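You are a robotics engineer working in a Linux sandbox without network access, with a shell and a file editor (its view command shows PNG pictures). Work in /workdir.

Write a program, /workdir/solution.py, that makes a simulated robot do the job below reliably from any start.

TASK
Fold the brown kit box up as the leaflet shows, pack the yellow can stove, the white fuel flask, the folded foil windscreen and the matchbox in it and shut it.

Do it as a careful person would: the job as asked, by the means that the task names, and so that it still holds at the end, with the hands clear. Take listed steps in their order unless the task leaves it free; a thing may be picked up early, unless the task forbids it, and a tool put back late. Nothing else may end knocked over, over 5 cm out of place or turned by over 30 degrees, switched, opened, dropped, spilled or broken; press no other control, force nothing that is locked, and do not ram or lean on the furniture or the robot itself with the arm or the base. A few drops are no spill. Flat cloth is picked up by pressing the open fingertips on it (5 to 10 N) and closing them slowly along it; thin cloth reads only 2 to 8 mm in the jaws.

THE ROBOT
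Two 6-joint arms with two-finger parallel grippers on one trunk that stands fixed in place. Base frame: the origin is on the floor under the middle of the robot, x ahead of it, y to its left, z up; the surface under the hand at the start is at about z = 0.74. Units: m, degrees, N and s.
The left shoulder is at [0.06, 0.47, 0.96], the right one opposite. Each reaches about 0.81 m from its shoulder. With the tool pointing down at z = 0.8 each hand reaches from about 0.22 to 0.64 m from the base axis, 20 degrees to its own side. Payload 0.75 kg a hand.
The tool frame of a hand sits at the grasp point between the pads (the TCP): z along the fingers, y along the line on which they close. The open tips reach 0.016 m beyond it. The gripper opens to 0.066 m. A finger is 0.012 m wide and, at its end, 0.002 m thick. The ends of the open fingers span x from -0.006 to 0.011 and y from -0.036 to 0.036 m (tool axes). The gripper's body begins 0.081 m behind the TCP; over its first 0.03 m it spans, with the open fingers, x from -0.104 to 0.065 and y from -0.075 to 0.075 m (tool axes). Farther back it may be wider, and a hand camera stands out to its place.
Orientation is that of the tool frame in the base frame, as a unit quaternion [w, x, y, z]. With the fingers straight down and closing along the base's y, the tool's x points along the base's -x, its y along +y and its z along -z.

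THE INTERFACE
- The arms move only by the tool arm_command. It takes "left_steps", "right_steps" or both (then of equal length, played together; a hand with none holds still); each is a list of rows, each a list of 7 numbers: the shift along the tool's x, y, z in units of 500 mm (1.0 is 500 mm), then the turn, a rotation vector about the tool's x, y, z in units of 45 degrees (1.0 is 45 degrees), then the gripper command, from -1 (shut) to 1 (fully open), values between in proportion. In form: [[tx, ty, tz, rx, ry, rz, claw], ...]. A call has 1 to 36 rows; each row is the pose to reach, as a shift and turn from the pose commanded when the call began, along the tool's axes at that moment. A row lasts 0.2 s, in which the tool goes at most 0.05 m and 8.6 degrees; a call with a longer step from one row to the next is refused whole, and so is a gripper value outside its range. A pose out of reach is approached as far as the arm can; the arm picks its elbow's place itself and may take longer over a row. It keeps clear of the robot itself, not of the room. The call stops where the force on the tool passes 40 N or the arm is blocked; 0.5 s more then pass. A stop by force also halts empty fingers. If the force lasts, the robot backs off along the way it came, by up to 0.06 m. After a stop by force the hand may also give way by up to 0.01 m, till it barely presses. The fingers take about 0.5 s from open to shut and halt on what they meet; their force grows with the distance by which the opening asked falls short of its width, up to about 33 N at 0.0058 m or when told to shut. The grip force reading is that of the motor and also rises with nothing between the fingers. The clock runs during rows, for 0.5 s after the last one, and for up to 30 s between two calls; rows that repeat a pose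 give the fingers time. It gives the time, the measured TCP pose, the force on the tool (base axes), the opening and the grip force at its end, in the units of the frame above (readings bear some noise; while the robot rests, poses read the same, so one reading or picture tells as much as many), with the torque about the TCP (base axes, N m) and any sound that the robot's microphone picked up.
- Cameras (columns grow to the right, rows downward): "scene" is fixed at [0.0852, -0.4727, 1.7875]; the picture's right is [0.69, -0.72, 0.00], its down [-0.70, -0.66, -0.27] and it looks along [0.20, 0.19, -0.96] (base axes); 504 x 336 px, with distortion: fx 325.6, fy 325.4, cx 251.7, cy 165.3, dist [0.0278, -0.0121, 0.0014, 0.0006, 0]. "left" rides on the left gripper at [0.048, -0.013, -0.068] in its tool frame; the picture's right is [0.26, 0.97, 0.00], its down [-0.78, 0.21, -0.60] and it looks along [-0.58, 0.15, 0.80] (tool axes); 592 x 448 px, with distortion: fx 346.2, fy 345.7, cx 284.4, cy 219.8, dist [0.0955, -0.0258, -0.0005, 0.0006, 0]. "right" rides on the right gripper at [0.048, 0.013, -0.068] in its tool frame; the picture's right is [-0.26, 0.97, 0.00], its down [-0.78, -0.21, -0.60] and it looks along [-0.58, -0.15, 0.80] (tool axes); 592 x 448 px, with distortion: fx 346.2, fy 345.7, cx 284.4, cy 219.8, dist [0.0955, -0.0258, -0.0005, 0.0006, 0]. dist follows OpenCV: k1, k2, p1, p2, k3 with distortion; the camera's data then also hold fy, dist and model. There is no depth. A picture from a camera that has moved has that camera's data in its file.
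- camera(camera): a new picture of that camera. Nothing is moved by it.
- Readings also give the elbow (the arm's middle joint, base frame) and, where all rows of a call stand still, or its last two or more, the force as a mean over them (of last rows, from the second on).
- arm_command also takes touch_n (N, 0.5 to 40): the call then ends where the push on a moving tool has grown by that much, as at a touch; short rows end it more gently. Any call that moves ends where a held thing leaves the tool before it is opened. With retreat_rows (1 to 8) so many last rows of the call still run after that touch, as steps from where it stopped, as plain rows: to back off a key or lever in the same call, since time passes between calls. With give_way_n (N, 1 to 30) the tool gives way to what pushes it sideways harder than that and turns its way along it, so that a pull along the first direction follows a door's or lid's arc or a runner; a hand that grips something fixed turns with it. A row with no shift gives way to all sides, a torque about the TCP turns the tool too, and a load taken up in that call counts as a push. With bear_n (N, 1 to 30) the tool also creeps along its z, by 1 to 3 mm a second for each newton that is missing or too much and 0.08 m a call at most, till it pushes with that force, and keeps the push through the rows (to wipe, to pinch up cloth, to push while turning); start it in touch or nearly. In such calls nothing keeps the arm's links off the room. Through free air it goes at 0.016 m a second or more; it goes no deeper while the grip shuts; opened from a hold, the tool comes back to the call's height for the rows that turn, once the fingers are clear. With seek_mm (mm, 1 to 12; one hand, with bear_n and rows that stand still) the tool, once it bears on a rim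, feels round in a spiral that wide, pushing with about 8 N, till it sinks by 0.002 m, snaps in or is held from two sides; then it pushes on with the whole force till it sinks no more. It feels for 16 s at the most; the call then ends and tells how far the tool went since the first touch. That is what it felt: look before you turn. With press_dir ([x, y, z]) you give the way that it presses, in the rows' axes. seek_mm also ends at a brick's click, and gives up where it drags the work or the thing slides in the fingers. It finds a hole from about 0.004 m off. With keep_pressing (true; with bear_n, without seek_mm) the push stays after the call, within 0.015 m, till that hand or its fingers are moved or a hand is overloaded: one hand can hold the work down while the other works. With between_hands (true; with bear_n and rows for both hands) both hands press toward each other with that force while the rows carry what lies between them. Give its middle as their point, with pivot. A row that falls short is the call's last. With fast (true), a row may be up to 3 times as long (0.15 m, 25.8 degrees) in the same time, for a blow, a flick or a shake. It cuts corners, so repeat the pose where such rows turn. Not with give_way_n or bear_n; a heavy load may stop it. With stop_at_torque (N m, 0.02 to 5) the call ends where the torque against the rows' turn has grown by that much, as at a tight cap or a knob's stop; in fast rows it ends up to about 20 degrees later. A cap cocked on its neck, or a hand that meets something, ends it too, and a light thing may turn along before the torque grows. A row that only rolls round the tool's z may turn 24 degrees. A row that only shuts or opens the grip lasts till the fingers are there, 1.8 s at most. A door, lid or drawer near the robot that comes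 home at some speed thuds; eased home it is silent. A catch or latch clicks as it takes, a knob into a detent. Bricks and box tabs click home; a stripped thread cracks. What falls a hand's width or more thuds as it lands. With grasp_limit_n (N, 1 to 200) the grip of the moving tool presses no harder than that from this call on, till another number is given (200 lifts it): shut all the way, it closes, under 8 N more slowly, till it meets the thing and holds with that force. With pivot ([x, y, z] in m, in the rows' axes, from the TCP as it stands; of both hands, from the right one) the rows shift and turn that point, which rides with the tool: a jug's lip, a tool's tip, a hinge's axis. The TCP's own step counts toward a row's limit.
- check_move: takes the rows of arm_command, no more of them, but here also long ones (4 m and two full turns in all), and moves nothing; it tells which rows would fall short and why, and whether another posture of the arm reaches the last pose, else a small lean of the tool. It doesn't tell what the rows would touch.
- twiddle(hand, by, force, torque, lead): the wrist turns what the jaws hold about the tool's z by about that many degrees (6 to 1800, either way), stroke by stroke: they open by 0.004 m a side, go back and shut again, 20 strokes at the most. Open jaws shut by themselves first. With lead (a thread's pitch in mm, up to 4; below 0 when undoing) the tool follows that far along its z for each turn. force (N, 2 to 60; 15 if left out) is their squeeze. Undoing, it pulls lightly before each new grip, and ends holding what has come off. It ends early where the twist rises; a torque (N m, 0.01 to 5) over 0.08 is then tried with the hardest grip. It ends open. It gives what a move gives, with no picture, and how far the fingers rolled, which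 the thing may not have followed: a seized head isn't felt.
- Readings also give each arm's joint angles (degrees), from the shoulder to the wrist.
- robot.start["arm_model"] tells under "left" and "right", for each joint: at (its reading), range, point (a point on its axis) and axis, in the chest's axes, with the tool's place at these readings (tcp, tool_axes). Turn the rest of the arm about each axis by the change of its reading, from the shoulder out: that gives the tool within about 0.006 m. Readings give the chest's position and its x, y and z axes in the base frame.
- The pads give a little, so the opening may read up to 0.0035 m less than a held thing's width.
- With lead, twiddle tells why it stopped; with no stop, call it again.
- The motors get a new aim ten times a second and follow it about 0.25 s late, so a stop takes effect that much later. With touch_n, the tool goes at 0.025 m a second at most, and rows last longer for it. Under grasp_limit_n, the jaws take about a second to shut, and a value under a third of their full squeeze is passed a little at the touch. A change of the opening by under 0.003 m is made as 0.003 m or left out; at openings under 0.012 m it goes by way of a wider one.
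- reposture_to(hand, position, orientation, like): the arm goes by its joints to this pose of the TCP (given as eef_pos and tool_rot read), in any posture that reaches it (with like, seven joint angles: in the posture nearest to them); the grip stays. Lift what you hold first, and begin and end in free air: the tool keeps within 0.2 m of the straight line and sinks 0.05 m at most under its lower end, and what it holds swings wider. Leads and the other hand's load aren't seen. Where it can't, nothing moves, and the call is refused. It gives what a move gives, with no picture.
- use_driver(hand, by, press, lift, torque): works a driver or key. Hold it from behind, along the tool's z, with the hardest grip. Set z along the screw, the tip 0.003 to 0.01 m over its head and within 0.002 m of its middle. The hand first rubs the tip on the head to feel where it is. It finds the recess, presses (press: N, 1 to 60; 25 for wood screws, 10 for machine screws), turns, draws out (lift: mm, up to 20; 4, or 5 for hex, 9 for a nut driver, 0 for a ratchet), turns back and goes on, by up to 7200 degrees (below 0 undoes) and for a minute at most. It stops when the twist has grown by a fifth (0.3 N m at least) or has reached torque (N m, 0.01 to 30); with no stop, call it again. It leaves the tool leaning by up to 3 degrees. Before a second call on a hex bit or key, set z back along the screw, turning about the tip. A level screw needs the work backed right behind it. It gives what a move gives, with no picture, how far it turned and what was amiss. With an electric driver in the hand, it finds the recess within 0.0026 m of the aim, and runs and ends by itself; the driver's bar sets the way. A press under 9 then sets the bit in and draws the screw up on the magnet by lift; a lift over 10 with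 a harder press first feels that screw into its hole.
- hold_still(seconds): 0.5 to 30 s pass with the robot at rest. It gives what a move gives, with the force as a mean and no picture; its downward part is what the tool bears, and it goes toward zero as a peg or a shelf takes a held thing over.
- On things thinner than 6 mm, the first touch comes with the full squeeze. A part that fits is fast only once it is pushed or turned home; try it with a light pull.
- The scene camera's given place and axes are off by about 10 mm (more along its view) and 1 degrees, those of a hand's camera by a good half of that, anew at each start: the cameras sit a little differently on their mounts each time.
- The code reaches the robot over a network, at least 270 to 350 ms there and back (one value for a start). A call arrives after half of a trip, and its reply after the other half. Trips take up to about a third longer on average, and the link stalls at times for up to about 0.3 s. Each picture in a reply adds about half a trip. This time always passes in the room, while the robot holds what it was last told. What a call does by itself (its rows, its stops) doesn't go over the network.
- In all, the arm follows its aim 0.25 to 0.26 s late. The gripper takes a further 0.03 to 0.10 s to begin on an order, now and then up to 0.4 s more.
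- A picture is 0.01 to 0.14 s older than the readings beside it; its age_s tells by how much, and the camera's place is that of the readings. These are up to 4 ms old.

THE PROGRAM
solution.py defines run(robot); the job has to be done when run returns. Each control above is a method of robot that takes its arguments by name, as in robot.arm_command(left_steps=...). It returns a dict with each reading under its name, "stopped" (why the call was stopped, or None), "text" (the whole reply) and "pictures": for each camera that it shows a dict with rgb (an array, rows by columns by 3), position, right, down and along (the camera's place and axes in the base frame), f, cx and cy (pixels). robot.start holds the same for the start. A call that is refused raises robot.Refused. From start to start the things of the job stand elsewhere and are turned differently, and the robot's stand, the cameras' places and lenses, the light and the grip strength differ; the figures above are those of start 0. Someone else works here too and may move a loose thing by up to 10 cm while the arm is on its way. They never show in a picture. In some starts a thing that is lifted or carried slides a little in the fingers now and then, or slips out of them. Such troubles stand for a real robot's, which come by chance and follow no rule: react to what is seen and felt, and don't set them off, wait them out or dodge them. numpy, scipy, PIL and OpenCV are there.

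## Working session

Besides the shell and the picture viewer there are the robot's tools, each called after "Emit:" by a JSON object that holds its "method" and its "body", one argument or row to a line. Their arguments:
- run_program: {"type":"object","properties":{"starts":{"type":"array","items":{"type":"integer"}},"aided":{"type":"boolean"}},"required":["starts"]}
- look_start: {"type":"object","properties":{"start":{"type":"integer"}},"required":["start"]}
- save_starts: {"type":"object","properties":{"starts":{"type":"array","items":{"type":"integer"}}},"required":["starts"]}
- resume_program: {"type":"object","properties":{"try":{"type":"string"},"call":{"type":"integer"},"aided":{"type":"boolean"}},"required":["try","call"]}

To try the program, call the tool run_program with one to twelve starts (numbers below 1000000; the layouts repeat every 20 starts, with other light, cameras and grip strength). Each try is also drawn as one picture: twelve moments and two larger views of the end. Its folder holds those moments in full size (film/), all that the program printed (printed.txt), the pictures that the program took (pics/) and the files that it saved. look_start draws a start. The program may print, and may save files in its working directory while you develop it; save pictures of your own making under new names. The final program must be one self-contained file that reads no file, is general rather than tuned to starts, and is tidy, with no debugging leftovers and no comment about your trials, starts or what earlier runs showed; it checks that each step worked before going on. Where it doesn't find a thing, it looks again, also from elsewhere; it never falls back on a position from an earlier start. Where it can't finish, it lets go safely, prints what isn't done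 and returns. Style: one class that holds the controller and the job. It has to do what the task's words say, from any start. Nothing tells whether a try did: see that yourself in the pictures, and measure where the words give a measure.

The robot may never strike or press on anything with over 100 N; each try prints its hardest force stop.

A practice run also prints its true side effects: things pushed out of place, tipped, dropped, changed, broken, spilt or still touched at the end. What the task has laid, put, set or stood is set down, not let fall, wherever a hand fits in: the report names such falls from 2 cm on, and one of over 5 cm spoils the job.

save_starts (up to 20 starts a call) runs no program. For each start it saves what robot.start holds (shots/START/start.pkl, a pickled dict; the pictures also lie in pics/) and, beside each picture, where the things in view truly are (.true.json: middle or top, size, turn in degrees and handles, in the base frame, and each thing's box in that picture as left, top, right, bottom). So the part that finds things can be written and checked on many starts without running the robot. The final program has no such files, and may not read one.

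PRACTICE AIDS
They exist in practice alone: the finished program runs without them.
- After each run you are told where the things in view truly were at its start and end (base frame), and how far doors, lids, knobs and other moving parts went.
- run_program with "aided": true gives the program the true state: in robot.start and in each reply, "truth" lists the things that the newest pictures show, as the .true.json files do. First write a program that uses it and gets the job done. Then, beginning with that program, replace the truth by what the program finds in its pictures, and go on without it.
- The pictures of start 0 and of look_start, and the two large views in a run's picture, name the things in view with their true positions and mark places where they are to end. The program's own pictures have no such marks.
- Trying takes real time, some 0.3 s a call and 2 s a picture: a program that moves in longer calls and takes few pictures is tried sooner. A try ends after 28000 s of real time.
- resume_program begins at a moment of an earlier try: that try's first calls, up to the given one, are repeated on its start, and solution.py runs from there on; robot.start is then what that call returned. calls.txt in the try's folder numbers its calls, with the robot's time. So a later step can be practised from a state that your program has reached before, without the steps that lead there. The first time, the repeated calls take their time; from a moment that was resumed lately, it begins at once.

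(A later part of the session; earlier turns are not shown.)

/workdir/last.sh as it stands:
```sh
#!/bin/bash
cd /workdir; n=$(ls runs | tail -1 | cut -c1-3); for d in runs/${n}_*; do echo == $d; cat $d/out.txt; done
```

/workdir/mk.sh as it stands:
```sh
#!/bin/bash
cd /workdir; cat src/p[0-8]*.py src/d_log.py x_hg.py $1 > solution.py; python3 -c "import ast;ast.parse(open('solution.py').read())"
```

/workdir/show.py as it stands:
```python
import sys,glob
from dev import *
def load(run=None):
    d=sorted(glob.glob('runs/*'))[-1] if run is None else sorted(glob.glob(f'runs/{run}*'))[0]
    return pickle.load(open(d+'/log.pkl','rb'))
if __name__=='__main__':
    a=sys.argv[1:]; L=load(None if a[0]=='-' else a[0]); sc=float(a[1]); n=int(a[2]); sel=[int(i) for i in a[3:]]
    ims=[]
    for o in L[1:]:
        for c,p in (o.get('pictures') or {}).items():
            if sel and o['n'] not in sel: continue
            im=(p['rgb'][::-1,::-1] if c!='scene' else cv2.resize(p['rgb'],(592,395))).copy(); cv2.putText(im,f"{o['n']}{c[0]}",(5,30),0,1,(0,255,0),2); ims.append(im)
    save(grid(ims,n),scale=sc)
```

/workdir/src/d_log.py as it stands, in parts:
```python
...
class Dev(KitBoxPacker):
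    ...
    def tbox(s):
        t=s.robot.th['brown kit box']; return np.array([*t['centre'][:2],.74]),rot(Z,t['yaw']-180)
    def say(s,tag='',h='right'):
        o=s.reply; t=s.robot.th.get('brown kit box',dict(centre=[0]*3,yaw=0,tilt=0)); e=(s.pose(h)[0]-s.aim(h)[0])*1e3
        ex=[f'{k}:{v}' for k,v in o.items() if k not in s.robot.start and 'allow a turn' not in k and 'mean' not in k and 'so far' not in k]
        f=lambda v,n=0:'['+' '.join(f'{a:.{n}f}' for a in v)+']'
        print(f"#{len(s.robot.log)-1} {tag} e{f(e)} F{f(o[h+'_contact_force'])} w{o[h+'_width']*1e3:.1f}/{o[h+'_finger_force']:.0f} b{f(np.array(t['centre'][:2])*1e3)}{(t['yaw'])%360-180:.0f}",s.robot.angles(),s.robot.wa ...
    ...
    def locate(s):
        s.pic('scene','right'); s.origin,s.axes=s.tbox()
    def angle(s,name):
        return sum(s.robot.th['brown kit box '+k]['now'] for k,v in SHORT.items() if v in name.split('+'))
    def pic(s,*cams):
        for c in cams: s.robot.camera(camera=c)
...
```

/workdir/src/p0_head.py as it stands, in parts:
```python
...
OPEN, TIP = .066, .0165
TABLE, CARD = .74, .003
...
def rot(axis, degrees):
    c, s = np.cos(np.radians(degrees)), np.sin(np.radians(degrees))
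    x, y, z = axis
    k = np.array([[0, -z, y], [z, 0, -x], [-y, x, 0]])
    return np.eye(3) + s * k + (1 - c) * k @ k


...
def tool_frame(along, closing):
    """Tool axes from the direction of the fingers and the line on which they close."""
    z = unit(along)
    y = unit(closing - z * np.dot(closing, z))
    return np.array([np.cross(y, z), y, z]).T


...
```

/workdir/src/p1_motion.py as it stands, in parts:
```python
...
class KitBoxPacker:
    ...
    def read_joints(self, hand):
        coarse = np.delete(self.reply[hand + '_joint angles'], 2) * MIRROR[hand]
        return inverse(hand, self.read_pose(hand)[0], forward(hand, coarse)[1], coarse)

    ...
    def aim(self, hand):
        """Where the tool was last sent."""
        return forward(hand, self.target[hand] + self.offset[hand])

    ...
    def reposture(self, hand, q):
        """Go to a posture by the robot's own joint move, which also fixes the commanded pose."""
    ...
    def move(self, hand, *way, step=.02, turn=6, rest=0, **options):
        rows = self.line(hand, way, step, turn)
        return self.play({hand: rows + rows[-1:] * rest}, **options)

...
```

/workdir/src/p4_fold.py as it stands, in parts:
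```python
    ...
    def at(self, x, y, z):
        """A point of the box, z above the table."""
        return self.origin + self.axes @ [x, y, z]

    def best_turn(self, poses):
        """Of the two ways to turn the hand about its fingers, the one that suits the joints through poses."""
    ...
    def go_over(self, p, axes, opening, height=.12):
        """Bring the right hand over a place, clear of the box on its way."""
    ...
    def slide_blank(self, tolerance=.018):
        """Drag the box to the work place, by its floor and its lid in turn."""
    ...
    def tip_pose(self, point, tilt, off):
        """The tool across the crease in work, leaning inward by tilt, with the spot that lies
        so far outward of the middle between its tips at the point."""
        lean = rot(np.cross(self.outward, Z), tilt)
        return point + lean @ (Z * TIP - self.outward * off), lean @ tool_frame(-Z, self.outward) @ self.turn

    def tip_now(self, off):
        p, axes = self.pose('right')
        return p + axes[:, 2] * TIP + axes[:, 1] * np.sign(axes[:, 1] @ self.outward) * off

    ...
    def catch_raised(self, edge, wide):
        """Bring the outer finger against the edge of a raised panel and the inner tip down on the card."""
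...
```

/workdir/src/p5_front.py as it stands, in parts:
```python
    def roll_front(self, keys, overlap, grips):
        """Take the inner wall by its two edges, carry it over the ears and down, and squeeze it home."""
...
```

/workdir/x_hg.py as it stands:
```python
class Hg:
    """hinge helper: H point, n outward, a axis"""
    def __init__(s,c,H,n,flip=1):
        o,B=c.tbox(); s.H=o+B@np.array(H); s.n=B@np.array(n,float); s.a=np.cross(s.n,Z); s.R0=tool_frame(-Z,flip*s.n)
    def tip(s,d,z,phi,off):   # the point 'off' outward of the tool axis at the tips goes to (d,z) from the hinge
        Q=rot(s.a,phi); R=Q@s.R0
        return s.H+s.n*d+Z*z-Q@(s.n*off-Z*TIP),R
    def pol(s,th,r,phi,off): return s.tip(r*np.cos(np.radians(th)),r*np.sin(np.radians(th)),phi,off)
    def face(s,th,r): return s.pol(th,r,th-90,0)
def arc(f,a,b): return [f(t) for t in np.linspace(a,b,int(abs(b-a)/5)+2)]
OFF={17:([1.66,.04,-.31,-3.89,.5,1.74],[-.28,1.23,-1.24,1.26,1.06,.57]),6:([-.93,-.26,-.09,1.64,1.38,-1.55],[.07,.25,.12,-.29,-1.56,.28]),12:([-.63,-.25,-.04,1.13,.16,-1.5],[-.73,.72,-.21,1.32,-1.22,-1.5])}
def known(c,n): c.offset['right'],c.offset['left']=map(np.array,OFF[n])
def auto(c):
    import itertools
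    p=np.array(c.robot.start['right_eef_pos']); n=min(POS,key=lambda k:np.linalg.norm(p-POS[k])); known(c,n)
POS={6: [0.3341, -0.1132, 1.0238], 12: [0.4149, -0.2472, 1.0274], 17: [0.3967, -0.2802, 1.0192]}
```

Emit:
{"method": "resume_program", "body": {
  "try": "042_start17",
  "call": 483,
  "aided": true
}}

```text
start 17: the program ran to its end; ended at 1031 s after 42 calls; force stops 0; side effects: none; picture: runs/058_start17/film.png
truly, at the start (base frame, m): brown kit box middle [0.409, -0.329, 0.741], turned -179.0 degrees; yellow can stove middle [0.402, -0.044, 0.772], turned 110.0 degrees; brown kit box inside top [0.409, -0.331, 0.743], turned -179.0 degrees; white fuel flask middle [0.473, 0.025, 0.761], turned 110.0 degrees; folded foil windscreen middle [0.553, 0.054, 0.758], turned 110.0 degrees; matchbox middle [0.373, 0.036, 0.757], turned -160.0 degrees; brown kit box front wall middle [0.407, -0.206, 0.741], turned to -0.0 degrees (shut 90.0, open 0.0); brown kit box wall top middle [0.406, -0.176, 0.741], turned to -0.0 degrees (shut 90.0, open 0.0); brown kit box right side middle [0.286, -0.331, 0.741], turned to 0.0 degrees (shut 90.0, open 0.0); brown kit box inner wall middle [0.405, -0.146, 0.741], turned to -0.0 degrees (shut 90.0, open 0.0); brown kit box right front ear middle [0.284, -0.209, 0.741], turned to -0.0 degrees (shut 90.0, open 0.0); brown kit box left side middle [0.532, -0.326, 0.741], turned to 0.0 degrees (shut 90.0, open 0.0); brown kit box left front ear middle [0.53, -0.204, 0.741], turned to -0.0 degrees (shut 90.0, open 0.0); brown kit box back wall middle [0.412, -0.452, 0.741], turned to -0.0 degrees (shut 90.0, open 0.0); brown kit box right back ear middle [0.289, -0.454, 0.741], turned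 to 0.0 degrees (shut 90.0, open 0.0); brown kit box left back ear middle [0.535, -0.449, 0.741], turned to 0.0 degrees (shut 90.0, open 0.0)
truly, at the end (base frame, m): brown kit box middle [0.425, -0.48, 0.742], turned 178.0 degrees; yellow can stove middle [0.402, -0.044, 0.772], turned 110.0 degrees; brown kit box inside top [0.425, -0.482, 0.743], turned 178.0 degrees; white fuel flask middle [0.473, 0.025, 0.761], turned 110.0 degrees; folded foil windscreen middle [0.553, 0.054, 0.758], turned 110.0 degrees; matchbox middle [0.373, 0.036, 0.757], turned -160.0 degrees; brown kit box inner wall middle [0.428, -0.35, 0.797], turned to 89.7 degrees (shut 90.0, open 0.0); brown kit box wall top middle [0.429, -0.338, 0.774], turned to 0.8 degrees (shut 90.0, open 0.0); brown kit box front wall middle [0.428, -0.362, 0.757], turned to 35.3 degrees (shut 90.0, open 0.0); brown kit box right front ear middle [0.359, -0.381, 0.769], turned to 82.2 degrees (shut 90.0, open 0.0); brown kit box right side middle [0.327, -0.478, 0.768], turned to 87.4 degrees (shut 90.0, open 0.0); brown kit box left side middle [0.523, -0.483, 0.768], turned to 86.5 degrees (shut 90.0, open 0.0); brown kit box right back ear middle [0.354, -0.576, 0.769], turned to 81.0 degrees (shut 90.0, open 0.0); brown kit box left back ear middle [0.491, -0.58, 0.77], turned to 81.0 degrees (shut 90.0, open 0.0); box leaflet middle [0.719, -0.344, 0.873], turned -87.0 degrees; brown kit box back wall middle [0.422, -0.604, 0.742], turned to -0.1 degrees (shut 90.0, open 0.0)
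truly, parts that move: brown kit box front wall turns from 90 (shut) to 0 (open) degrees: -0 at the start, -0 to 78.7 on the way, 35.3 at the end; brown kit box wall top turns from 90 (shut) to 0 (open) degrees: -0 at the start, -1.4 to 4.8 on the way, 0.8 at the end; brown kit box right side turns from 90 (shut) to 0 (open) degrees: 0 at the start, 0 to 90.6 on the way, 87.4 at the end; brown kit box inner wall turns from 90 (shut) to 0 (open) degrees: -0 at the start, -0 to 116.7 on the way, 89.7 at the end; brown kit box right front ear turns from 90 (shut) to 0 (open) degrees: -0 at the start, -0 to 82.2 on the way, 82.2 at the end; brown kit box left side turns from 90 (shut) to 0 (open) degrees: 0 at the start, 0 to 92 on the way, 86.5 at the end; brown kit box left front ear turns from 90 (shut) to 0 (open) degrees: -0 at the start, -0 to -0 on the way, -0 at the end; brown kit box back wall turns from 90 (shut) to 0 (open) degrees: -0 at the start, -0.1 to 1.2 on the way, -0.1 at the end
```

```bash
cd /workdir && ./last.sh | cut -c1-150
```

```text
== runs/058_start17
#9  there e[0 1 0] F[0 -1 -3] w65.8/0 b[423 -415]-1 F=46 I=92 SR=82 SL=81 eLB=81  E-27,6 A23,9 t-47 
#11  gripped e[0 1 0] F[4 2 0] w51.3/18 b[424 -416]-1 F=40 I=99 eRB=81  E-24,6 A26,10 t-47 
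#13 58 168 -17 0 e[-2 -1 -3] F[8 4 0] w50.6/18 b[422 -417]-1 F=55 I=113  E-25,7 A25,11 t-17 
#15 82 193 8 0 e[-1 1 -1] F[8 4 -2] w50.6/20 b[422 -416]-1 F=78 SR=90 SL=92  E-25,8 A25,11 t8 
#17 84 193 8 20 e[-4 5 -1] F[-0 4 25] w50.4/32 b[421 -419]0   E-26,9 A24,12 t8 
#19 86 180 -5 20 e[-6 4 -9] F[-5 0 8] w49.2/29 b[417 -443]-1 F=65 T=2 I=115 SL=89  E-25,9 A25,16 t-5 
#21 90 180 -5 20 e[-8 4 -9] F[6 6 4] w49.2/28 b[415 -459]0   E-24,10 A25,16 t-5 
#23 90 205 20 16 e[-9 3 -8] F[3 4 12] w46.0/31 b[416 -466]1 F=66 I=117  E-26,28 A22,16 t19 
#25 90 225 40 10 e[0 0 0] F[1 -0 1] w32.9/8 b[417 -481]1 F=65 I=95  E-12,58 A16,17 t37 stopped in r stopped in row 9 (right hand):the held thing left 
#27 90 230 28 4 e[3 0 2] F[0 -1 -2] w28.8/3 b[424 -480]-1 F=59 I=93  E-15,57 A14,17 t28 
#29 90 235 15 3 e[4 5 6] F[-3 0 3] w26.7/8 b[424 -480]-1 F=48 SL=88  E-18,56 A13,17 t15 
#31 90 242 5 3 e[5 7 8] F[-9 1 16] w26.0/10 b[425 -480]-2 F=39 I=92  E-17,56 A14,16 t5 
#33 92 255 0 4 e[5 8 11] F[-10 1 20] w26.0/20 b[425 -480]-2 F=33 T=5 I=90  E-18,56 A13,17 t0 
#34  squeezed e[5 8 10] F[-8 -0 20] w25.8/33 b[425 -480]-2   E-18,56 A13,17 t-0 
#36  opened e[6 4 4] F[-0 1 3] w39.8/0 b[425 -480]-2 SR=88  E-10,65 A17,23 t-0 
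#42 end e[0 0 0] F[0 1 3] w65.8/0 b[425 -480]-2 F=35 SL=86 eRF=82  E-29,-65 A1,-105 t-0 
```

```bash
cd /workdir
cat > e12.py <<'E'
def job(c):
    known(c,17); h='right'; c.tips=lambda t:None
    c.reposture(h,c.read_joints(h)); c.slide_blank(.02); c.locate()
    c.outward=n=c.axes[:,1]; H=c.at(0,.0965,0); F=c.angle('F')
    reach=.0595*np.cos(np.radians(F))+.0015*np.sin(np.radians(F)); inside=.0655-reach; wide=reach+inside; edge=H+n*reach
    c.turn=np.eye(3); c.turn=c.best_turn([c.tip_pose(edge,t,0) for t in range(0,76,6)])
    c.go_over(*c.tip_pose(edge+n*.007,0,wide/2),wide)
    c.catch_raised(edge,wide); c.rolling=1
    def show(tag):
        c.pic('right'); w=c.reply['right_width']; o,B=c.tbox(); f=lambda p:'%.0f,%.0f'%tuple((B.T@(p-o))[1:]*1e3)
        c.say(f'{tag} i{f(c.tip_now(-w/2))} o{f(c.tip_now(w/2))}')
    show('pin')
    def span(F,t):
        a,t=np.radians([F,t]); return min(inside*np.cos(t)+.0595*np.cos(a-t)+.0015-.0015*np.sin(t),.066)
    way=[(np.interp(t,[0,10,40],[F,62,90]),t) for t in range(0,77,2)]
    for part in (way[:8],way[8:16],way[16:24],way[24:30],way[30:33],way[33:35],way[35:37],way[37:]):
        c.move(h,*[(*c.tip_pose(c.pin+Z*.0025*np.sin(np.radians(t)),t,.0005-span(a,t)/2),span(a,t)-.008,-Z*np.interp(t,[0,40,70],[23,20,16])) for a,t in part],turn=3,rest=1,grasp_limit_n=8)
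        show('%.0f %.0f'%part[-1])
        if part[-1][1] in (58,72): c.pic('scene')
E
./mk.sh e12.py
```

```text
(no output)
```

Emit:
{"method": "resume_program", "body": {
  "try": "042_start17",
  "call": 483,
  "aided": true
}}

```text
start 17: the program ran to its end; ended at 1016 s after 39 calls; force stops 3, the hardest at 52 N; side effects: kit box is still touched; kit box roll is still touched; kit box inner is still touched; picture: runs/059_start17/film.png
truly, at the start (base frame, m): brown kit box middle [0.409, -0.329, 0.741], turned -179.0 degrees; yellow can stove middle [0.402, -0.044, 0.772], turned 110.0 degrees; brown kit box inside top [0.409, -0.331, 0.743], turned -179.0 degrees; white fuel flask middle [0.473, 0.025, 0.761], turned 110.0 degrees; folded foil windscreen middle [0.553, 0.054, 0.758], turned 110.0 degrees; matchbox middle [0.373, 0.036, 0.757], turned -160.0 degrees; brown kit box front wall middle [0.407, -0.206, 0.741], turned to -0.0 degrees (shut 90.0, open 0.0); brown kit box wall top middle [0.406, -0.176, 0.741], turned to -0.0 degrees (shut 90.0, open 0.0); brown kit box right side middle [0.286, -0.331, 0.741], turned to 0.0 degrees (shut 90.0, open 0.0); brown kit box inner wall middle [0.405, -0.146, 0.741], turned to -0.0 degrees (shut 90.0, open 0.0); brown kit box right front ear middle [0.284, -0.209, 0.741], turned to -0.0 degrees (shut 90.0, open 0.0); brown kit box left side middle [0.532, -0.326, 0.741], turned to 0.0 degrees (shut 90.0, open 0.0); brown kit box left front ear middle [0.53, -0.204, 0.741], turned to -0.0 degrees (shut 90.0, open 0.0); brown kit box back wall middle [0.412, -0.452, 0.741], turned to -0.0 degrees (shut 90.0, open 0.0); brown kit box right back ear middle [0.289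, -0.454, 0.741], turned to 0.0 degrees (shut 90.0, open 0.0); brown kit box left back ear middle [0.535, -0.449, 0.741], turned to 0.0 degrees (shut 90.0, open 0.0)
truly, at the end (base frame, m): brown kit box middle [0.427, -0.4, 0.748], turned 179.0 degrees; yellow can stove middle [0.402, -0.044, 0.772], turned 110.0 degrees; brown kit box inside top [0.427, -0.402, 0.75], turned 179.0 degrees; white fuel flask middle [0.473, 0.025, 0.761], turned 110.0 degrees; folded foil windscreen middle [0.553, 0.054, 0.758], turned 110.0 degrees; matchbox middle [0.373, 0.036, 0.757], turned -160.0 degrees; brown kit box front wall middle [0.429, -0.31, 0.781], turned to 98.5 degrees (shut 90.0, open 0.0); brown kit box wall top middle [0.429, -0.316, 0.81], turned to 1.0 degrees (shut 90.0, open 0.0); brown kit box inner wall middle [0.428, -0.343, 0.813], turned to 76.4 degrees (shut 90.0, open 0.0); brown kit box right front ear middle [0.346, -0.325, 0.786], turned to 126.1 degrees (shut 90.0, open 0.0); brown kit box left front ear middle [0.511, -0.328, 0.786], turned to 126.2 degrees (shut 90.0, open 0.0); brown kit box right side middle [0.322, -0.4, 0.773], turned to 71.6 degrees (shut 90.0, open 0.0); brown kit box left side middle [0.532, -0.404, 0.773], turned to 71.5 degrees (shut 90.0, open 0.0); brown kit box right back ear middle [0.348, -0.499, 0.776], turned to 81.3 degrees (shut 90.0, open 0.0); brown kit box left back ear middle [0.503, -0.502, 0.776], turned to 81.2 degrees (shut 90.0, open 0.0); brown kit box back wall middle [0.425, -0.523, 0.741], turned to 4.0 degrees (shut 90.0, open 0.0)
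truly, parts that move: brown kit box front wall turns from 90 (shut) to 0 (open) degrees: -0 at the start, -0 to 102 on the way, 98.5 at the end; brown kit box wall top turns from 90 (shut) to 0 (open) degrees: -0 at the start, -0 to 4.6 on the way, 1 at the end; brown kit box right side turns from 90 (shut) to 0 (open) degrees: 0 at the start, 0 to 81.9 on the way, 71.6 at the end; brown kit box inner wall turns from 90 (shut) to 0 (open) degrees: -0 at the start, -0 to 92.2 on the way, 76.4 at the end; brown kit box right front ear turns from 90 (shut) to 0 (open) degrees: -0 at the start, -0 to 126.2 on the way, 126.1 at the end; brown kit box left side turns from 90 (shut) to 0 (open) degrees: 0 at the start, 0 to 81.3 on the way, 71.5 at the end; brown kit box left front ear turns from 90 (shut) to 0 (open) degrees: -0 at the start, -0 to 144.7 on the way, 126.2 at the end; brown kit box back wall turns from 90 (shut) to 0 (open) degrees: -0 at the start, -0 to 4 on the way, 4 at the end
```

```bash
cd /workdir && ./last.sh | cut -c1-170; python3 show.py - 0.6 4
```

```text
== runs/059_start17
#9 slid e[6 -14 0] F[-4 -9 15] w0.7/0 b[423 -396]-1 F=45 I=92 SR=82 SL=81 eLB=81   
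#21 pin i75,4 o140,3 e[-3 -0 -0] F[1 3 21] w65.8/0 b[422 -399]-1   E-6,74 A31,41 t-0 
#23 66 14 i75,4 o127,15 e[-4 -2 -1] F[3 1 23] w52.4/0 b[422 -399]-1 F=69  E-16,68 A27,43 t13 
#25 81 30 i76,5 o121,29 e[-4 -1 -2] F[-2 1 31] w51.3/0 b[423 -399]-1 F=84  E-16,63 A26,36 t28 
#27 90 46 i75,5 o111,39 e[-3 -1 -3] F[-4 3 30] w49.5/0 b[423 -399]-1 F=96 T=4 I=82 SR=80 SL=77  E-13,63 A24,30 t44 
#29 90 58 i75,5 o104,50 e[-2 -1 -4] F[-8 0 33] w53.1/0 b[423 -399]-1 F=100 I=78 SR=76 SL=74  E-2,62 A25,20 t56 
#32 90 64 i74,6 o100,53 e[-2 -1 -4] F[-6 1 31] w53.4/0 b[423 -399]-1 F=102 I=77 SR=73 SL=72 eLF=145 eRB=81  E0,60 A26,17 t61 
#34 90 68 i74,6 o100,57 e[0 0 0] F[1 -1 3] w57.0/3 b[423 -399]-1 F=98 eRF=126 eLF=126  E8,59 A27,12 t64 stopped in r stopped in row 3 (right hand):the force on the tool p
#36 90 72 i74,10 o97,62 e[0 0 0] F[-1 -0 5] w56.8/9 b[424 -399]-1 B=2  E8,58 A27,12 t65 stopped in r stopped in row 6 (right hand):the force on the tool passed its limit 
#39 90 76 i73,18 o95,70 e[0 0 0] F[1 -1 4] w56.8/9 b[427 -400]-1 B=4  E8,58 A26,12 t68 stopped in r stopped in row 5 (right hand):the force on the tool passed its limit a
```

View /workdir/v/a.png

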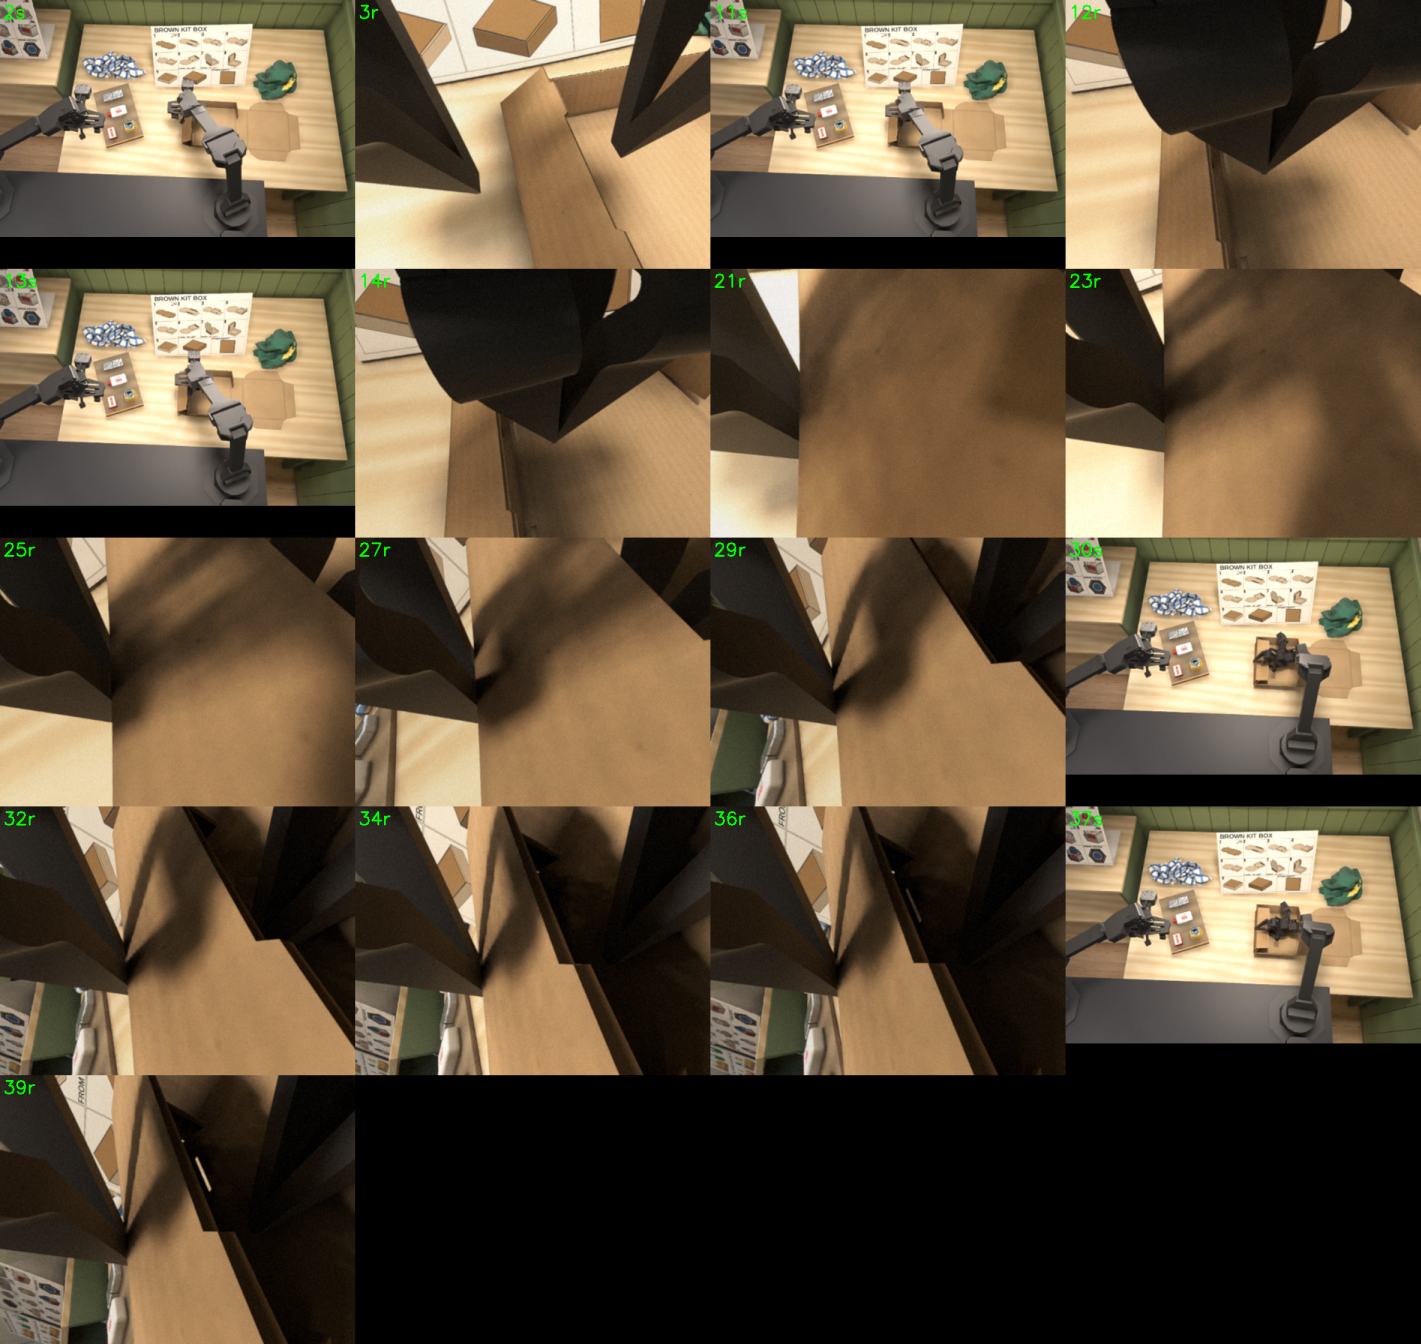

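```bash
cd /workdir
cat > e12.py <<'E'
def push_front(c,goal):
    h='right'; c.locate()
    c.outward=n=c.axes[:,1]; H=c.at(0,.0965,0); F=c.angle('F')
    reach=.0595*np.cos(np.radians(F))+.0015*np.sin(np.radians(F)); inside=min(.0655-reach,.045); wide=reach+inside; edge=H+n*reach
    c.turn=np.eye(3); c.turn=c.best_turn([c.tip_pose(edge,t,0) for t in range(0,56,6)])
    c.go_over(*c.tip_pose(edge+n*.007,0,wide/2),wide)
    c.catch_raised(edge,wide); c.rolling=1
    def span(F,t):
        a,t=np.radians([F,t]); return min(inside*np.cos(t)+.0595*np.cos(a-t)+.0015-.0015*np.sin(t),.066)
    way=[(np.interp(t,[0,50],[F,goal]),t) for t in range(0,51,2)]
    def rows(part,d=.004): return [(*c.tip_pose(c.pin+Z*.0025*np.sin(np.radians(t)),t,.0005-span(a,t)/2),span(a,t)-d,-Z*18) for a,t in part]
    for part in (way[:16],way[16:21],way[21:]):
        c.move(h,*rows(part),turn=3,rest=1,grasp_limit_n=20); c.pic('right'); c.say('%.0f %.0f'%part[-1])
    c.reply=c.robot.hold_still(seconds=10); c.pic('scene','right'); c.say('held')
    c.move(h,*rows(way[::-1],0),turn=4)
    c.move('right', (*c.tip_pose(c.pin + Z * .005, 0, -OPEN / 2), OPEN, np.zeros(3)),c.tip_pose(c.pin + Z * .01 + n * .004, 0, -OPEN / 2),c.tip_pose(c.pin + Z * .12 + n * .004, 0, -OPEN / 2))
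    c.pic('scene','right'); c.say('released')
def job(c):
    known(c,17); h='right'; c.tips=lambda t:None
    c.reposture(h,c.read_joints(h)); c.slide_blank(.02)
    for g in (100,110,120): push_front(c,g)
E
./mk.sh e12.py
```

```text
(no output)
```

Emit:
{"method": "resume_program", "body": {
  "try": "042_start17",
  "call": 483,
  "aided": true
}}

```text
start 17: the program ran to its end; ended at 1113 s after 76 calls; force stops 0; side effects: none; picture: runs/060_start17/film.png
truly, at the start (base frame, m): brown kit box middle [0.409, -0.329, 0.741], turned -179.0 degrees; yellow can stove middle [0.402, -0.044, 0.772], turned 110.0 degrees; brown kit box inside top [0.409, -0.331, 0.743], turned -179.0 degrees; white fuel flask middle [0.473, 0.025, 0.761], turned 110.0 degrees; folded foil windscreen middle [0.553, 0.054, 0.758], turned 110.0 degrees; matchbox middle [0.373, 0.036, 0.757], turned -160.0 degrees; brown kit box front wall middle [0.407, -0.206, 0.741], turned to -0.0 degrees (shut 90.0, open 0.0); brown kit box wall top middle [0.406, -0.176, 0.741], turned to -0.0 degrees (shut 90.0, open 0.0); brown kit box right side middle [0.286, -0.331, 0.741], turned to 0.0 degrees (shut 90.0, open 0.0); brown kit box inner wall middle [0.405, -0.146, 0.741], turned to -0.0 degrees (shut 90.0, open 0.0); brown kit box right front ear middle [0.284, -0.209, 0.741], turned to -0.0 degrees (shut 90.0, open 0.0); brown kit box left side middle [0.532, -0.326, 0.741], turned to 0.0 degrees (shut 90.0, open 0.0); brown kit box left front ear middle [0.53, -0.204, 0.741], turned to -0.0 degrees (shut 90.0, open 0.0); brown kit box back wall middle [0.412, -0.452, 0.741], turned to -0.0 degrees (shut 90.0, open 0.0); brown kit box right back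 ear middle [0.289, -0.454, 0.741], turned to 0.0 degrees (shut 90.0, open 0.0); brown kit box left back ear middle [0.535, -0.449, 0.741], turned to 0.0 degrees (shut 90.0, open 0.0)
truly, at the end (base frame, m): brown kit box middle [0.423, -0.417, 0.742], turned 179.0 degrees; yellow can stove middle [0.402, -0.044, 0.772], turned 110.0 degrees; brown kit box inside top [0.423, -0.419, 0.743], turned 179.0 degrees; white fuel flask middle [0.473, 0.025, 0.761], turned 110.0 degrees; folded foil windscreen middle [0.553, 0.054, 0.758], turned 110.0 degrees; matchbox middle [0.373, 0.036, 0.757], turned -160.0 degrees; brown kit box inner wall middle [0.425, -0.319, 0.812], turned to 75.4 degrees (shut 90.0, open 0.0); brown kit box wall top middle [0.425, -0.299, 0.794], turned to 0.3 degrees (shut 90.0, open 0.0); brown kit box front wall middle [0.425, -0.31, 0.766], turned to 67.8 degrees (shut 90.0, open 0.0); brown kit box left side middle [0.528, -0.419, 0.767], turned to 70.7 degrees (shut 90.0, open 0.0); brown kit box right side middle [0.318, -0.414, 0.767], turned to 71.6 degrees (shut 90.0, open 0.0); brown kit box left back ear middle [0.498, -0.517, 0.776], turned to 81.0 degrees (shut 90.0, open 0.0); brown kit box back wall middle [0.42, -0.54, 0.741], turned to -0.0 degrees (shut 90.0, open 0.0); box leaflet middle [0.719, -0.344, 0.873], turned -87.0 degrees; kit goods board middle [0.468, 0.023, 0.75], turned 110.0 degrees; brown kit box lid middle [0.417, -0.658, 0.741], turned to 0.0 degrees (shut 90.0, open 0.0)
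truly, parts that move: brown kit box front wall turns from 90 (shut) to 0 (open) degrees: -0 at the start, -0 to 115.6 on the way, 67.8 at the end; brown kit box wall top turns from 90 (shut) to 0 (open) degrees: -0 at the start, -0 to 7.3 on the way, 0.3 at the end; brown kit box right side turns from 90 (shut) to 0 (open) degrees: 0 at the start, 0 to 81.9 on the way, 71.6 at the end; brown kit box inner wall turns from 90 (shut) to 0 (open) degrees: -0 at the start, -0 to 92.2 on the way, 75.4 at the end; brown kit box right front ear turns from 90 (shut) to 0 (open) degrees: -0 at the start, -0 to 154.2 on the way, 91.2 at the end; brown kit box left side turns from 90 (shut) to 0 (open) degrees: 0 at the start, 0 to 81.3 on the way, 70.7 at the end; brown kit box left front ear turns from 90 (shut) to 0 (open) degrees: -0 at the start, -0 to 154.5 on the way, 91.1 at the end; brown kit box back wall turns from 90 (shut) to 0 (open) degrees: -0 at the start, -0 to -0 on the way, -0 at the end
```

```bash
cd /workdir && ./last.sh | cut -c1-170
```

```text
== runs/060_start17
#9 slid e[6 -14 0] F[-4 -9 17] w0.2/1 b[423 -396]-1 F=45 I=92 SR=82 SL=81 eLB=81   
#23 78 30 e[-3 1 -1] F[0 2 28] w56.6/0 b[423 -400]-1 F=75  E-9,64 A28,31 t29 
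#25 89 40 e[-2 1 -2] F[-2 3 28] w51.3/0 b[423 -400]-1 F=88  E-14,62 A25,31 t38 
#27 100 50 e[-2 1 -2] F[-7 2 31] w48.3/0 b[423 -400]-1 F=98 T=4 I=78 SR=76 SL=74  E-9,66 A25,29 t48 
#30 held e[-2 1 -2] F[-6 2 31] w48.3/0 b[423 -400]-1 SR=73 eRB=81  E-9,67 A24,30 t48 
#34 released e[0 -1 -4] F[2 -1 -6] w64.4/0 b[423 -400]-1 F=57  E-18,-32 A18,-67 t-0 
#44 89 30 e[-3 -0 -1] F[-1 2 28] w56.6/0 b[424 -404]-1 F=87  E-8,69 A28,34 t29 
#46 99 40 e[-3 -1 -2] F[-4 3 28] w50.1/2 b[424 -404]-1 F=100 I=77 SR=75  E-14,64 A24,31 t38 
#48 110 50 e[-4 3 -2] F[-8 2 34] w46.0/0 b[423 -411]-1 F=102 I=75 SR=71 SL=71  E-10,68 A23,31 t48 
#51 held e[-3 3 -2] F[-7 2 34] w46.0/0 b[423 -411]-1 eLF=138  E-10,68 A23,31 t48 
#55 released e[1 -0 -3] F[-0 -0 -5] w65.8/0 b[423 -411]-1 F=58  E-18,-32 A18,-67 t-0 
#65 95 30 e[-3 -1 -1] F[-2 2 30] w49.2/0 b[424 -414]-1 F=96 SR=75 SL=74  E-15,66 A25,37 t28 
#67 108 40 e[-3 0 -1] F[-8 2 31] w45.1/4 b[424 -414]-1 F=106 T=6 SR=68 SL=68  E-20,60 A22,33 t39 
#69 120 50 e[-2 8 -1] F[-2 6 30] w38.4/4 b[424 -414]-1 F=113 SR=58 SL=58 eLF=154  E-23,61 A19,34 t49 
#72 held e[-2 7 -2] F[-2 6 27] w35.9/0 b[424 -414]-1 F=116 T=3 SR=54 SL=54 eRF=154  E-23,63 A18,35 t49 
#76 released e[1 -1 -3] F[1 -0 -5] w64.4/0 b[423 -417]-1 F=68 SR=72 SL=71  E-24,-34 A17,-63 t-1 
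```

```bash
cd /workdir
python3 - <<'E'
s=open('e12.py').read().split('def job')[0]
s+='''
def fork(c,a=.038,t=-6,grip=33):
    h='right'; c.locate(); c.outward=n=c.axes[:,1]; H=c.at(0,.0965,0); F=c.angle('F'); psi=c.angle('F+T+I'); c.rolling=1
    def pose(F,psi,up=0):
        T=np.interp(psi,[200,270],[0,90])
        A=H+n*(.053*np.cos(np.radians(F))+.0065*np.cos(np.radians(F+T)))+Z*(.0015+.053*np.sin(np.radians(F))+.0065*np.sin(np.radians(F+T)))
        s,k=np.sin(np.radians(psi)),np.cos(np.radians(psi))
        tip=A+a*(n*k+Z*s)+.0015*(n*s-Z*k)+Z*up
        d=H+n*(.0595*np.cos(np.radians(F))+.003)-tip
        w=max((d@n)/np.cos(np.radians(t)),0)
        return (*c.tip_pose(tip,t,-w/2),w)
    c.turn=np.eye(3); c.turn=c.best_turn([pose(F,psi)[:2]])
    c.go_over(*pose(F,psi,.02),height=.15); c.move(h,pose(F,psi,.02))
    way=[(np.interp(p,[170,215],[F,90]),p) for p in np.linspace(psi,270,30)]
    for part in np.array_split(way,6):
        c.move(h,*[pose(*r) for r in part],step=.005,rest=1,grasp_limit_n=200); c.pic('right'); c.say('%.0f %.0f'%tuple(part[-1]))
    c.move(h,(None,None,0),rest=3); c.pic('right'); c.say('squeezed')
    c.move(h,(None,None,.04),rest=2); c.move(h,(c.aim(h)[0]+Z*.1,)); c.pic('right','scene'); c.say('end')
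'''
open('e12.py','w').write(s+'''
def job(c):
    known(c,17); h='right'; c.tips=lambda t:None
    c.reposture(h,c.read_joints(h))
    push_front(c,142); fork(c)
''')
E
./mk.sh e12.py
```

```text
(no output)
```

Emit:
{"method": "resume_program", "body": {
  "try": "060_start17",
  "call": 559,
  "aided": true
}}

```text
start 17: the program ran to its end; ended at 1188 s after 46 calls; force stops 1, the hardest at 40 N; side effects: none; picture: runs/061_start17/film.png
truly, at the start (base frame, m): brown kit box middle [0.409, -0.329, 0.741], turned -179.0 degrees; yellow can stove middle [0.402, -0.044, 0.772], turned 110.0 degrees; brown kit box inside top [0.409, -0.331, 0.743], turned -179.0 degrees; white fuel flask middle [0.473, 0.025, 0.761], turned 110.0 degrees; folded foil windscreen middle [0.553, 0.054, 0.758], turned 110.0 degrees; matchbox middle [0.373, 0.036, 0.757], turned -160.0 degrees; brown kit box front wall middle [0.407, -0.206, 0.741], turned to -0.0 degrees (shut 90.0, open 0.0); brown kit box wall top middle [0.406, -0.176, 0.741], turned to -0.0 degrees (shut 90.0, open 0.0); brown kit box right side middle [0.286, -0.331, 0.741], turned to 0.0 degrees (shut 90.0, open 0.0); brown kit box inner wall middle [0.405, -0.146, 0.741], turned to -0.0 degrees (shut 90.0, open 0.0); brown kit box right front ear middle [0.284, -0.209, 0.741], turned to -0.0 degrees (shut 90.0, open 0.0); brown kit box left side middle [0.532, -0.326, 0.741], turned to 0.0 degrees (shut 90.0, open 0.0); brown kit box left front ear middle [0.53, -0.204, 0.741], turned to -0.0 degrees (shut 90.0, open 0.0); brown kit box back wall middle [0.412, -0.452, 0.741], turned to -0.0 degrees (shut 90.0, open 0.0); brown kit box right back ear middle [0.289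, -0.454, 0.741], turned to 0.0 degrees (shut 90.0, open 0.0); brown kit box left back ear middle [0.535, -0.449, 0.741], turned to 0.0 degrees (shut 90.0, open 0.0)
truly, at the end (base frame, m): brown kit box middle [0.425, -0.493, 0.742], turned -179.0 degrees; yellow can stove middle [0.402, -0.044, 0.772], turned 110.0 degrees; brown kit box inside top [0.425, -0.495, 0.743], turned -179.0 degrees; white fuel flask middle [0.473, 0.025, 0.761], turned 110.0 degrees; folded foil windscreen middle [0.553, 0.054, 0.758], turned 110.0 degrees; matchbox middle [0.373, 0.036, 0.757], turned -160.0 degrees; brown kit box inner wall middle [0.423, -0.357, 0.801], turned to 74.9 degrees (shut 90.0, open 0.0); brown kit box wall top middle [0.423, -0.351, 0.775], turned to -0.7 degrees (shut 90.0, open 0.0); brown kit box front wall middle [0.424, -0.375, 0.757], turned to 35.9 degrees (shut 90.0, open 0.0); brown kit box left front ear middle [0.503, -0.4, 0.777], turned to 91.1 degrees (shut 90.0, open 0.0); brown kit box right front ear middle [0.345, -0.403, 0.777], turned to 93.2 degrees (shut 90.0, open 0.0); brown kit box left side middle [0.532, -0.492, 0.766], turned to 68.8 degrees (shut 90.0, open 0.0); brown kit box left back ear middle [0.506, -0.59, 0.777], turned to 80.6 degrees (shut 90.0, open 0.0); brown kit box right back ear middle [0.348, -0.593, 0.777], turned to 80.5 degrees (shut 90.0, open 0.0); box leaflet middle [0.719, -0.344, 0.873], turned -87.0 degrees; brown kit box back wall middle [0.427, -0.617, 0.742], turned to 0.0 degrees (shut 90.0, open 0.0)
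truly, parts that move: brown kit box front wall turns from 90 (shut) to 0 (open) degrees: -0 at the start, -0 to 121.7 on the way, 35.9 at the end; brown kit box wall top turns from 90 (shut) to 0 (open) degrees: -0 at the start, -1 to 10.6 on the way, -0.7 at the end; brown kit box right side turns from 90 (shut) to 0 (open) degrees: 0 at the start, 0 to 81.9 on the way, 68.9 at the end; brown kit box inner wall turns from 90 (shut) to 0 (open) degrees: -0 at the start, -0 to 111.4 on the way, 74.9 at the end; brown kit box right front ear turns from 90 (shut) to 0 (open) degrees: -0 at the start, -0 to 151.4 on the way, 93.2 at the end; brown kit box left side turns from 90 (shut) to 0 (open) degrees: 0 at the start, 0 to 81.3 on the way, 68.8 at the end; brown kit box left front ear turns from 90 (shut) to 0 (open) degrees: -0 at the start, -0 to 159.3 on the way, 91.1 at the end; brown kit box back wall turns from 90 (shut) to 0 (open) degrees: -0 at the start, -0.1 to 1.1 on the way, 0 at the end
```

```bash
cd /workdir && ./last.sh | cut -c1-170; tail -3 runs/060*/calls.txt | cut -c1-100
```

```text
== runs/061_start17
#11 112 30 e[-3 1 -1] F[-4 2 28] w41.4/4 b[423 -419]-1 F=111 I=76 SR=59 SL=59 eLF=152 eLB=81  E-25,56 A21,37 t29 
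#13 127 40 e[-2 3 1] F[-16 4 36] w38.4/18 b[423 -419]-1 F=120 I=71 SR=48 SL=48 eLF=159  E-23,56 A20,31 t39 
#15 142 50 e[0 0 0] F[2 -2 2] w35.2/8 b[426 -422]0 F=122 I=58 SR=45 SL=45 eLF=154  E-21,64 A17,31 t41 stopped in r stopped in row 3 (right hand):the force on the tool pas
#18 held e[0 2 0] F[2 2 2] w26.2/4 b[426 -427]0 F=119 I=55 SR=48 SL=48 eRF=151 eLF=151  E-20,72 A13,35 t41 
#22 released e[1 -0 -1] F[1 -0 -6] w65.1/0 b[424 -440]1 F=57 I=71 SR=69 SL=69 eRF=94 eRB=81  E-36,55 A2,23 t-1 
#30 57 147 e[-1 0 -3] F[0 1 2] w35.4/0 b[425 -429]1 F=56 I=76  E-8,19 A29,-14 t-6 
#32 58 172 e[-1 4 -0] F[0 4 6] w41.6/1 b[425 -429]1 F=49 I=106  E-15,8 A32,-6 t-6 
#34 76 196 e[-1 4 -1] F[0 3 6] w41.4/0 b[425 -458]1 F=34 T=2 I=110 eLF=91  E-12,15 A32,-9 t-6 
#36 90 221 e[-1 3 -2] F[0 1 5] w35.9/0 b[426 -485]1 F=17  E-10,23 A26,-11 t-6 
#38 90 245 e[1 -1 -2] F[-3 -2 2] w24.8/0 b[426 -497]1 F=25 I=86  E-16,51 A7,7 t-6 
#40 90 270 e[2 -4 1] F[-6 -4 10] w15.6/21 b[426 -495]1 F=20 T=11 I=76  E-12,53 A6,7 t-6 
#42 squeezed e[2 -4 1] F[-6 -6 9] w15.4/33 b[426 -495]1   E-12,53 A7,7 t-6 
#46 end e[-0 -1 -3] F[1 -0 -5] w40.5/0 b[425 -493]1 F=36  E-15,-31 A7,-75 t-6 
557 1111.8 s arm_command
558 1112.2 s camera
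559 1112.7 s camera
```

```bash
cd /workdir
cat > e13.py <<'E'
def square_side(c,side):
    h='right'; c.locate(); a=c.angle('SL' if side>0 else 'SR'); H=c.at(side*.0965,-.01,CARD/2)
    def pose(deg,height=.03):
        r=c.axes@rot(Y,side*(90-deg)); return H+r@[0,0,height+TIP],r@tool_frame(-Z,X)@turn
    turn=np.eye(3); turn=c.best_turn([pose(a),pose(98)])
    c.go_over(*pose(a,.08),.04); c.move(h,pose(a,.08),pose(a)); c.move(h,(None,None,0),grasp_limit_n=15,rest=2)
    c.move(h,*[pose(d) for d in np.linspace(a,97,5)],rest=1); c.say('side')
    c.move(h,pose(90)); c.move(h,(None,None,.03),rest=1); c.move(h,pose(90,.1)); c.say('side done')
def job(c):
    known(c,17); h='right'; c.tips=lambda t:None
    c.reposture(h,c.read_joints(h))
    square_side(c,1); square_side(c,-1); c.slide_blank()
    A=[(72,175,-11,0,.001,0,24),(80,190,4,5,0,.003,24),(90,200,14,10,0,.012,24),(90,222,36,8,0,.016,24),
       (90,230,26,3,0,.016,9),(90,235,14,3,0,.016,9),(90,242,5,3,0,.016,12),(92,255,0,4,0,.016,20)]
    c.rolling=1
    c.roll_front([k[:6] for k in A],.005,[k[6] for k in A])
    c.go_over(c.at(0,.08,.16),c.axes@tool_frame(-Z,-Y),OPEN); c.pic('right','scene'); c.say('end')
E
./mk.sh e13.py
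```

```text
(no output)
```

Emit:
{"method": "resume_program", "body": {
  "try": "060_start17",
  "call": 559,
  "aided": true
}}

```text
start 17: the program ran to its end; ended at 1221 s after 65 calls; force stops 0; side effects: none; picture: runs/062_start17/film.png
truly, at the start (base frame, m): brown kit box middle [0.409, -0.329, 0.741], turned -179.0 degrees; yellow can stove middle [0.402, -0.044, 0.772], turned 110.0 degrees; brown kit box inside top [0.409, -0.331, 0.743], turned -179.0 degrees; white fuel flask middle [0.473, 0.025, 0.761], turned 110.0 degrees; folded foil windscreen middle [0.553, 0.054, 0.758], turned 110.0 degrees; matchbox middle [0.373, 0.036, 0.757], turned -160.0 degrees; brown kit box front wall middle [0.407, -0.206, 0.741], turned to -0.0 degrees (shut 90.0, open 0.0); brown kit box wall top middle [0.406, -0.176, 0.741], turned to -0.0 degrees (shut 90.0, open 0.0); brown kit box right side middle [0.286, -0.331, 0.741], turned to 0.0 degrees (shut 90.0, open 0.0); brown kit box inner wall middle [0.405, -0.146, 0.741], turned to -0.0 degrees (shut 90.0, open 0.0); brown kit box right front ear middle [0.284, -0.209, 0.741], turned to -0.0 degrees (shut 90.0, open 0.0); brown kit box left side middle [0.532, -0.326, 0.741], turned to 0.0 degrees (shut 90.0, open 0.0); brown kit box left front ear middle [0.53, -0.204, 0.741], turned to -0.0 degrees (shut 90.0, open 0.0); brown kit box back wall middle [0.412, -0.452, 0.741], turned to -0.0 degrees (shut 90.0, open 0.0); brown kit box right back ear middle [0.289, -0.454, 0.741], turned to 0.0 degrees (shut 90.0, open 0.0); brown kit box left back ear middle [0.535, -0.449, 0.741], turned to 0.0 degrees (shut 90.0, open 0.0)
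truly, at the end (base frame, m): brown kit box middle [0.423, -0.396, 0.742], turned 179.0 degrees; yellow can stove middle [0.402, -0.044, 0.772], turned 110.0 degrees; brown kit box inside top [0.423, -0.397, 0.743], turned 179.0 degrees; white fuel flask middle [0.473, 0.025, 0.761], turned 110.0 degrees; folded foil windscreen middle [0.553, 0.054, 0.758], turned 110.0 degrees; matchbox middle [0.373, 0.036, 0.757], turned -160.0 degrees; brown kit box inner wall middle [0.424, -0.301, 0.806], turned to 93.1 degrees (shut 90.0, open 0.0); brown kit box wall top middle [0.424, -0.278, 0.794], turned to -0.8 degrees (shut 90.0, open 0.0); brown kit box front wall middle [0.424, -0.289, 0.766], turned to 67.9 degrees (shut 90.0, open 0.0); brown kit box left side middle [0.521, -0.397, 0.768], turned to 87.7 degrees (shut 90.0, open 0.0); brown kit box right side middle [0.326, -0.395, 0.768], turned to 88.6 degrees (shut 90.0, open 0.0); brown kit box left back ear middle [0.49, -0.495, 0.769], turned to 80.9 degrees (shut 90.0, open 0.0); brown kit box right back ear middle [0.354, -0.493, 0.769], turned to 80.9 degrees (shut 90.0, open 0.0); brown kit box back wall middle [0.421, -0.519, 0.742], turned to -0.0 degrees (shut 90.0, open 0.0); box leaflet middle [0.719, -0.344, 0.873], turned -87.0 degrees; kit goods board middle [0.468, 0.023, 0.75], turned 110.0 degrees
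truly, parts that move: brown kit box front wall turns from 90 (shut) to 0 (open) degrees: -0 at the start, -0 to 90.5 on the way, 67.9 at the end; brown kit box wall top turns from 90 (shut) to 0 (open) degrees: -0 at the start, -2.9 to 14.1 on the way, -0.8 at the end; brown kit box right side turns from 90 (shut) to 0 (open) degrees: 0 at the start, 0 to 92 on the way, 88.6 at the end; brown kit box inner wall turns from 90 (shut) to 0 (open) degrees: -0 at the start, -0 to 138.2 on the way, 93.1 at the end; brown kit box right front ear turns from 90 (shut) to 0 (open) degrees: -0 at the start, -0 to 91.1 on the way, 91 at the end; brown kit box left side turns from 90 (shut) to 0 (open) degrees: 0 at the start, 0 to 92.1 on the way, 87.7 at the end; brown kit box left front ear turns from 90 (shut) to 0 (open) degrees: -0 at the start, -0 to -0 on the way, -0 at the end; brown kit box back wall turns from 90 (shut) to 0 (open) degrees: -0 at the start, -3.2 to 0.8 on the way, -0 at the end
```

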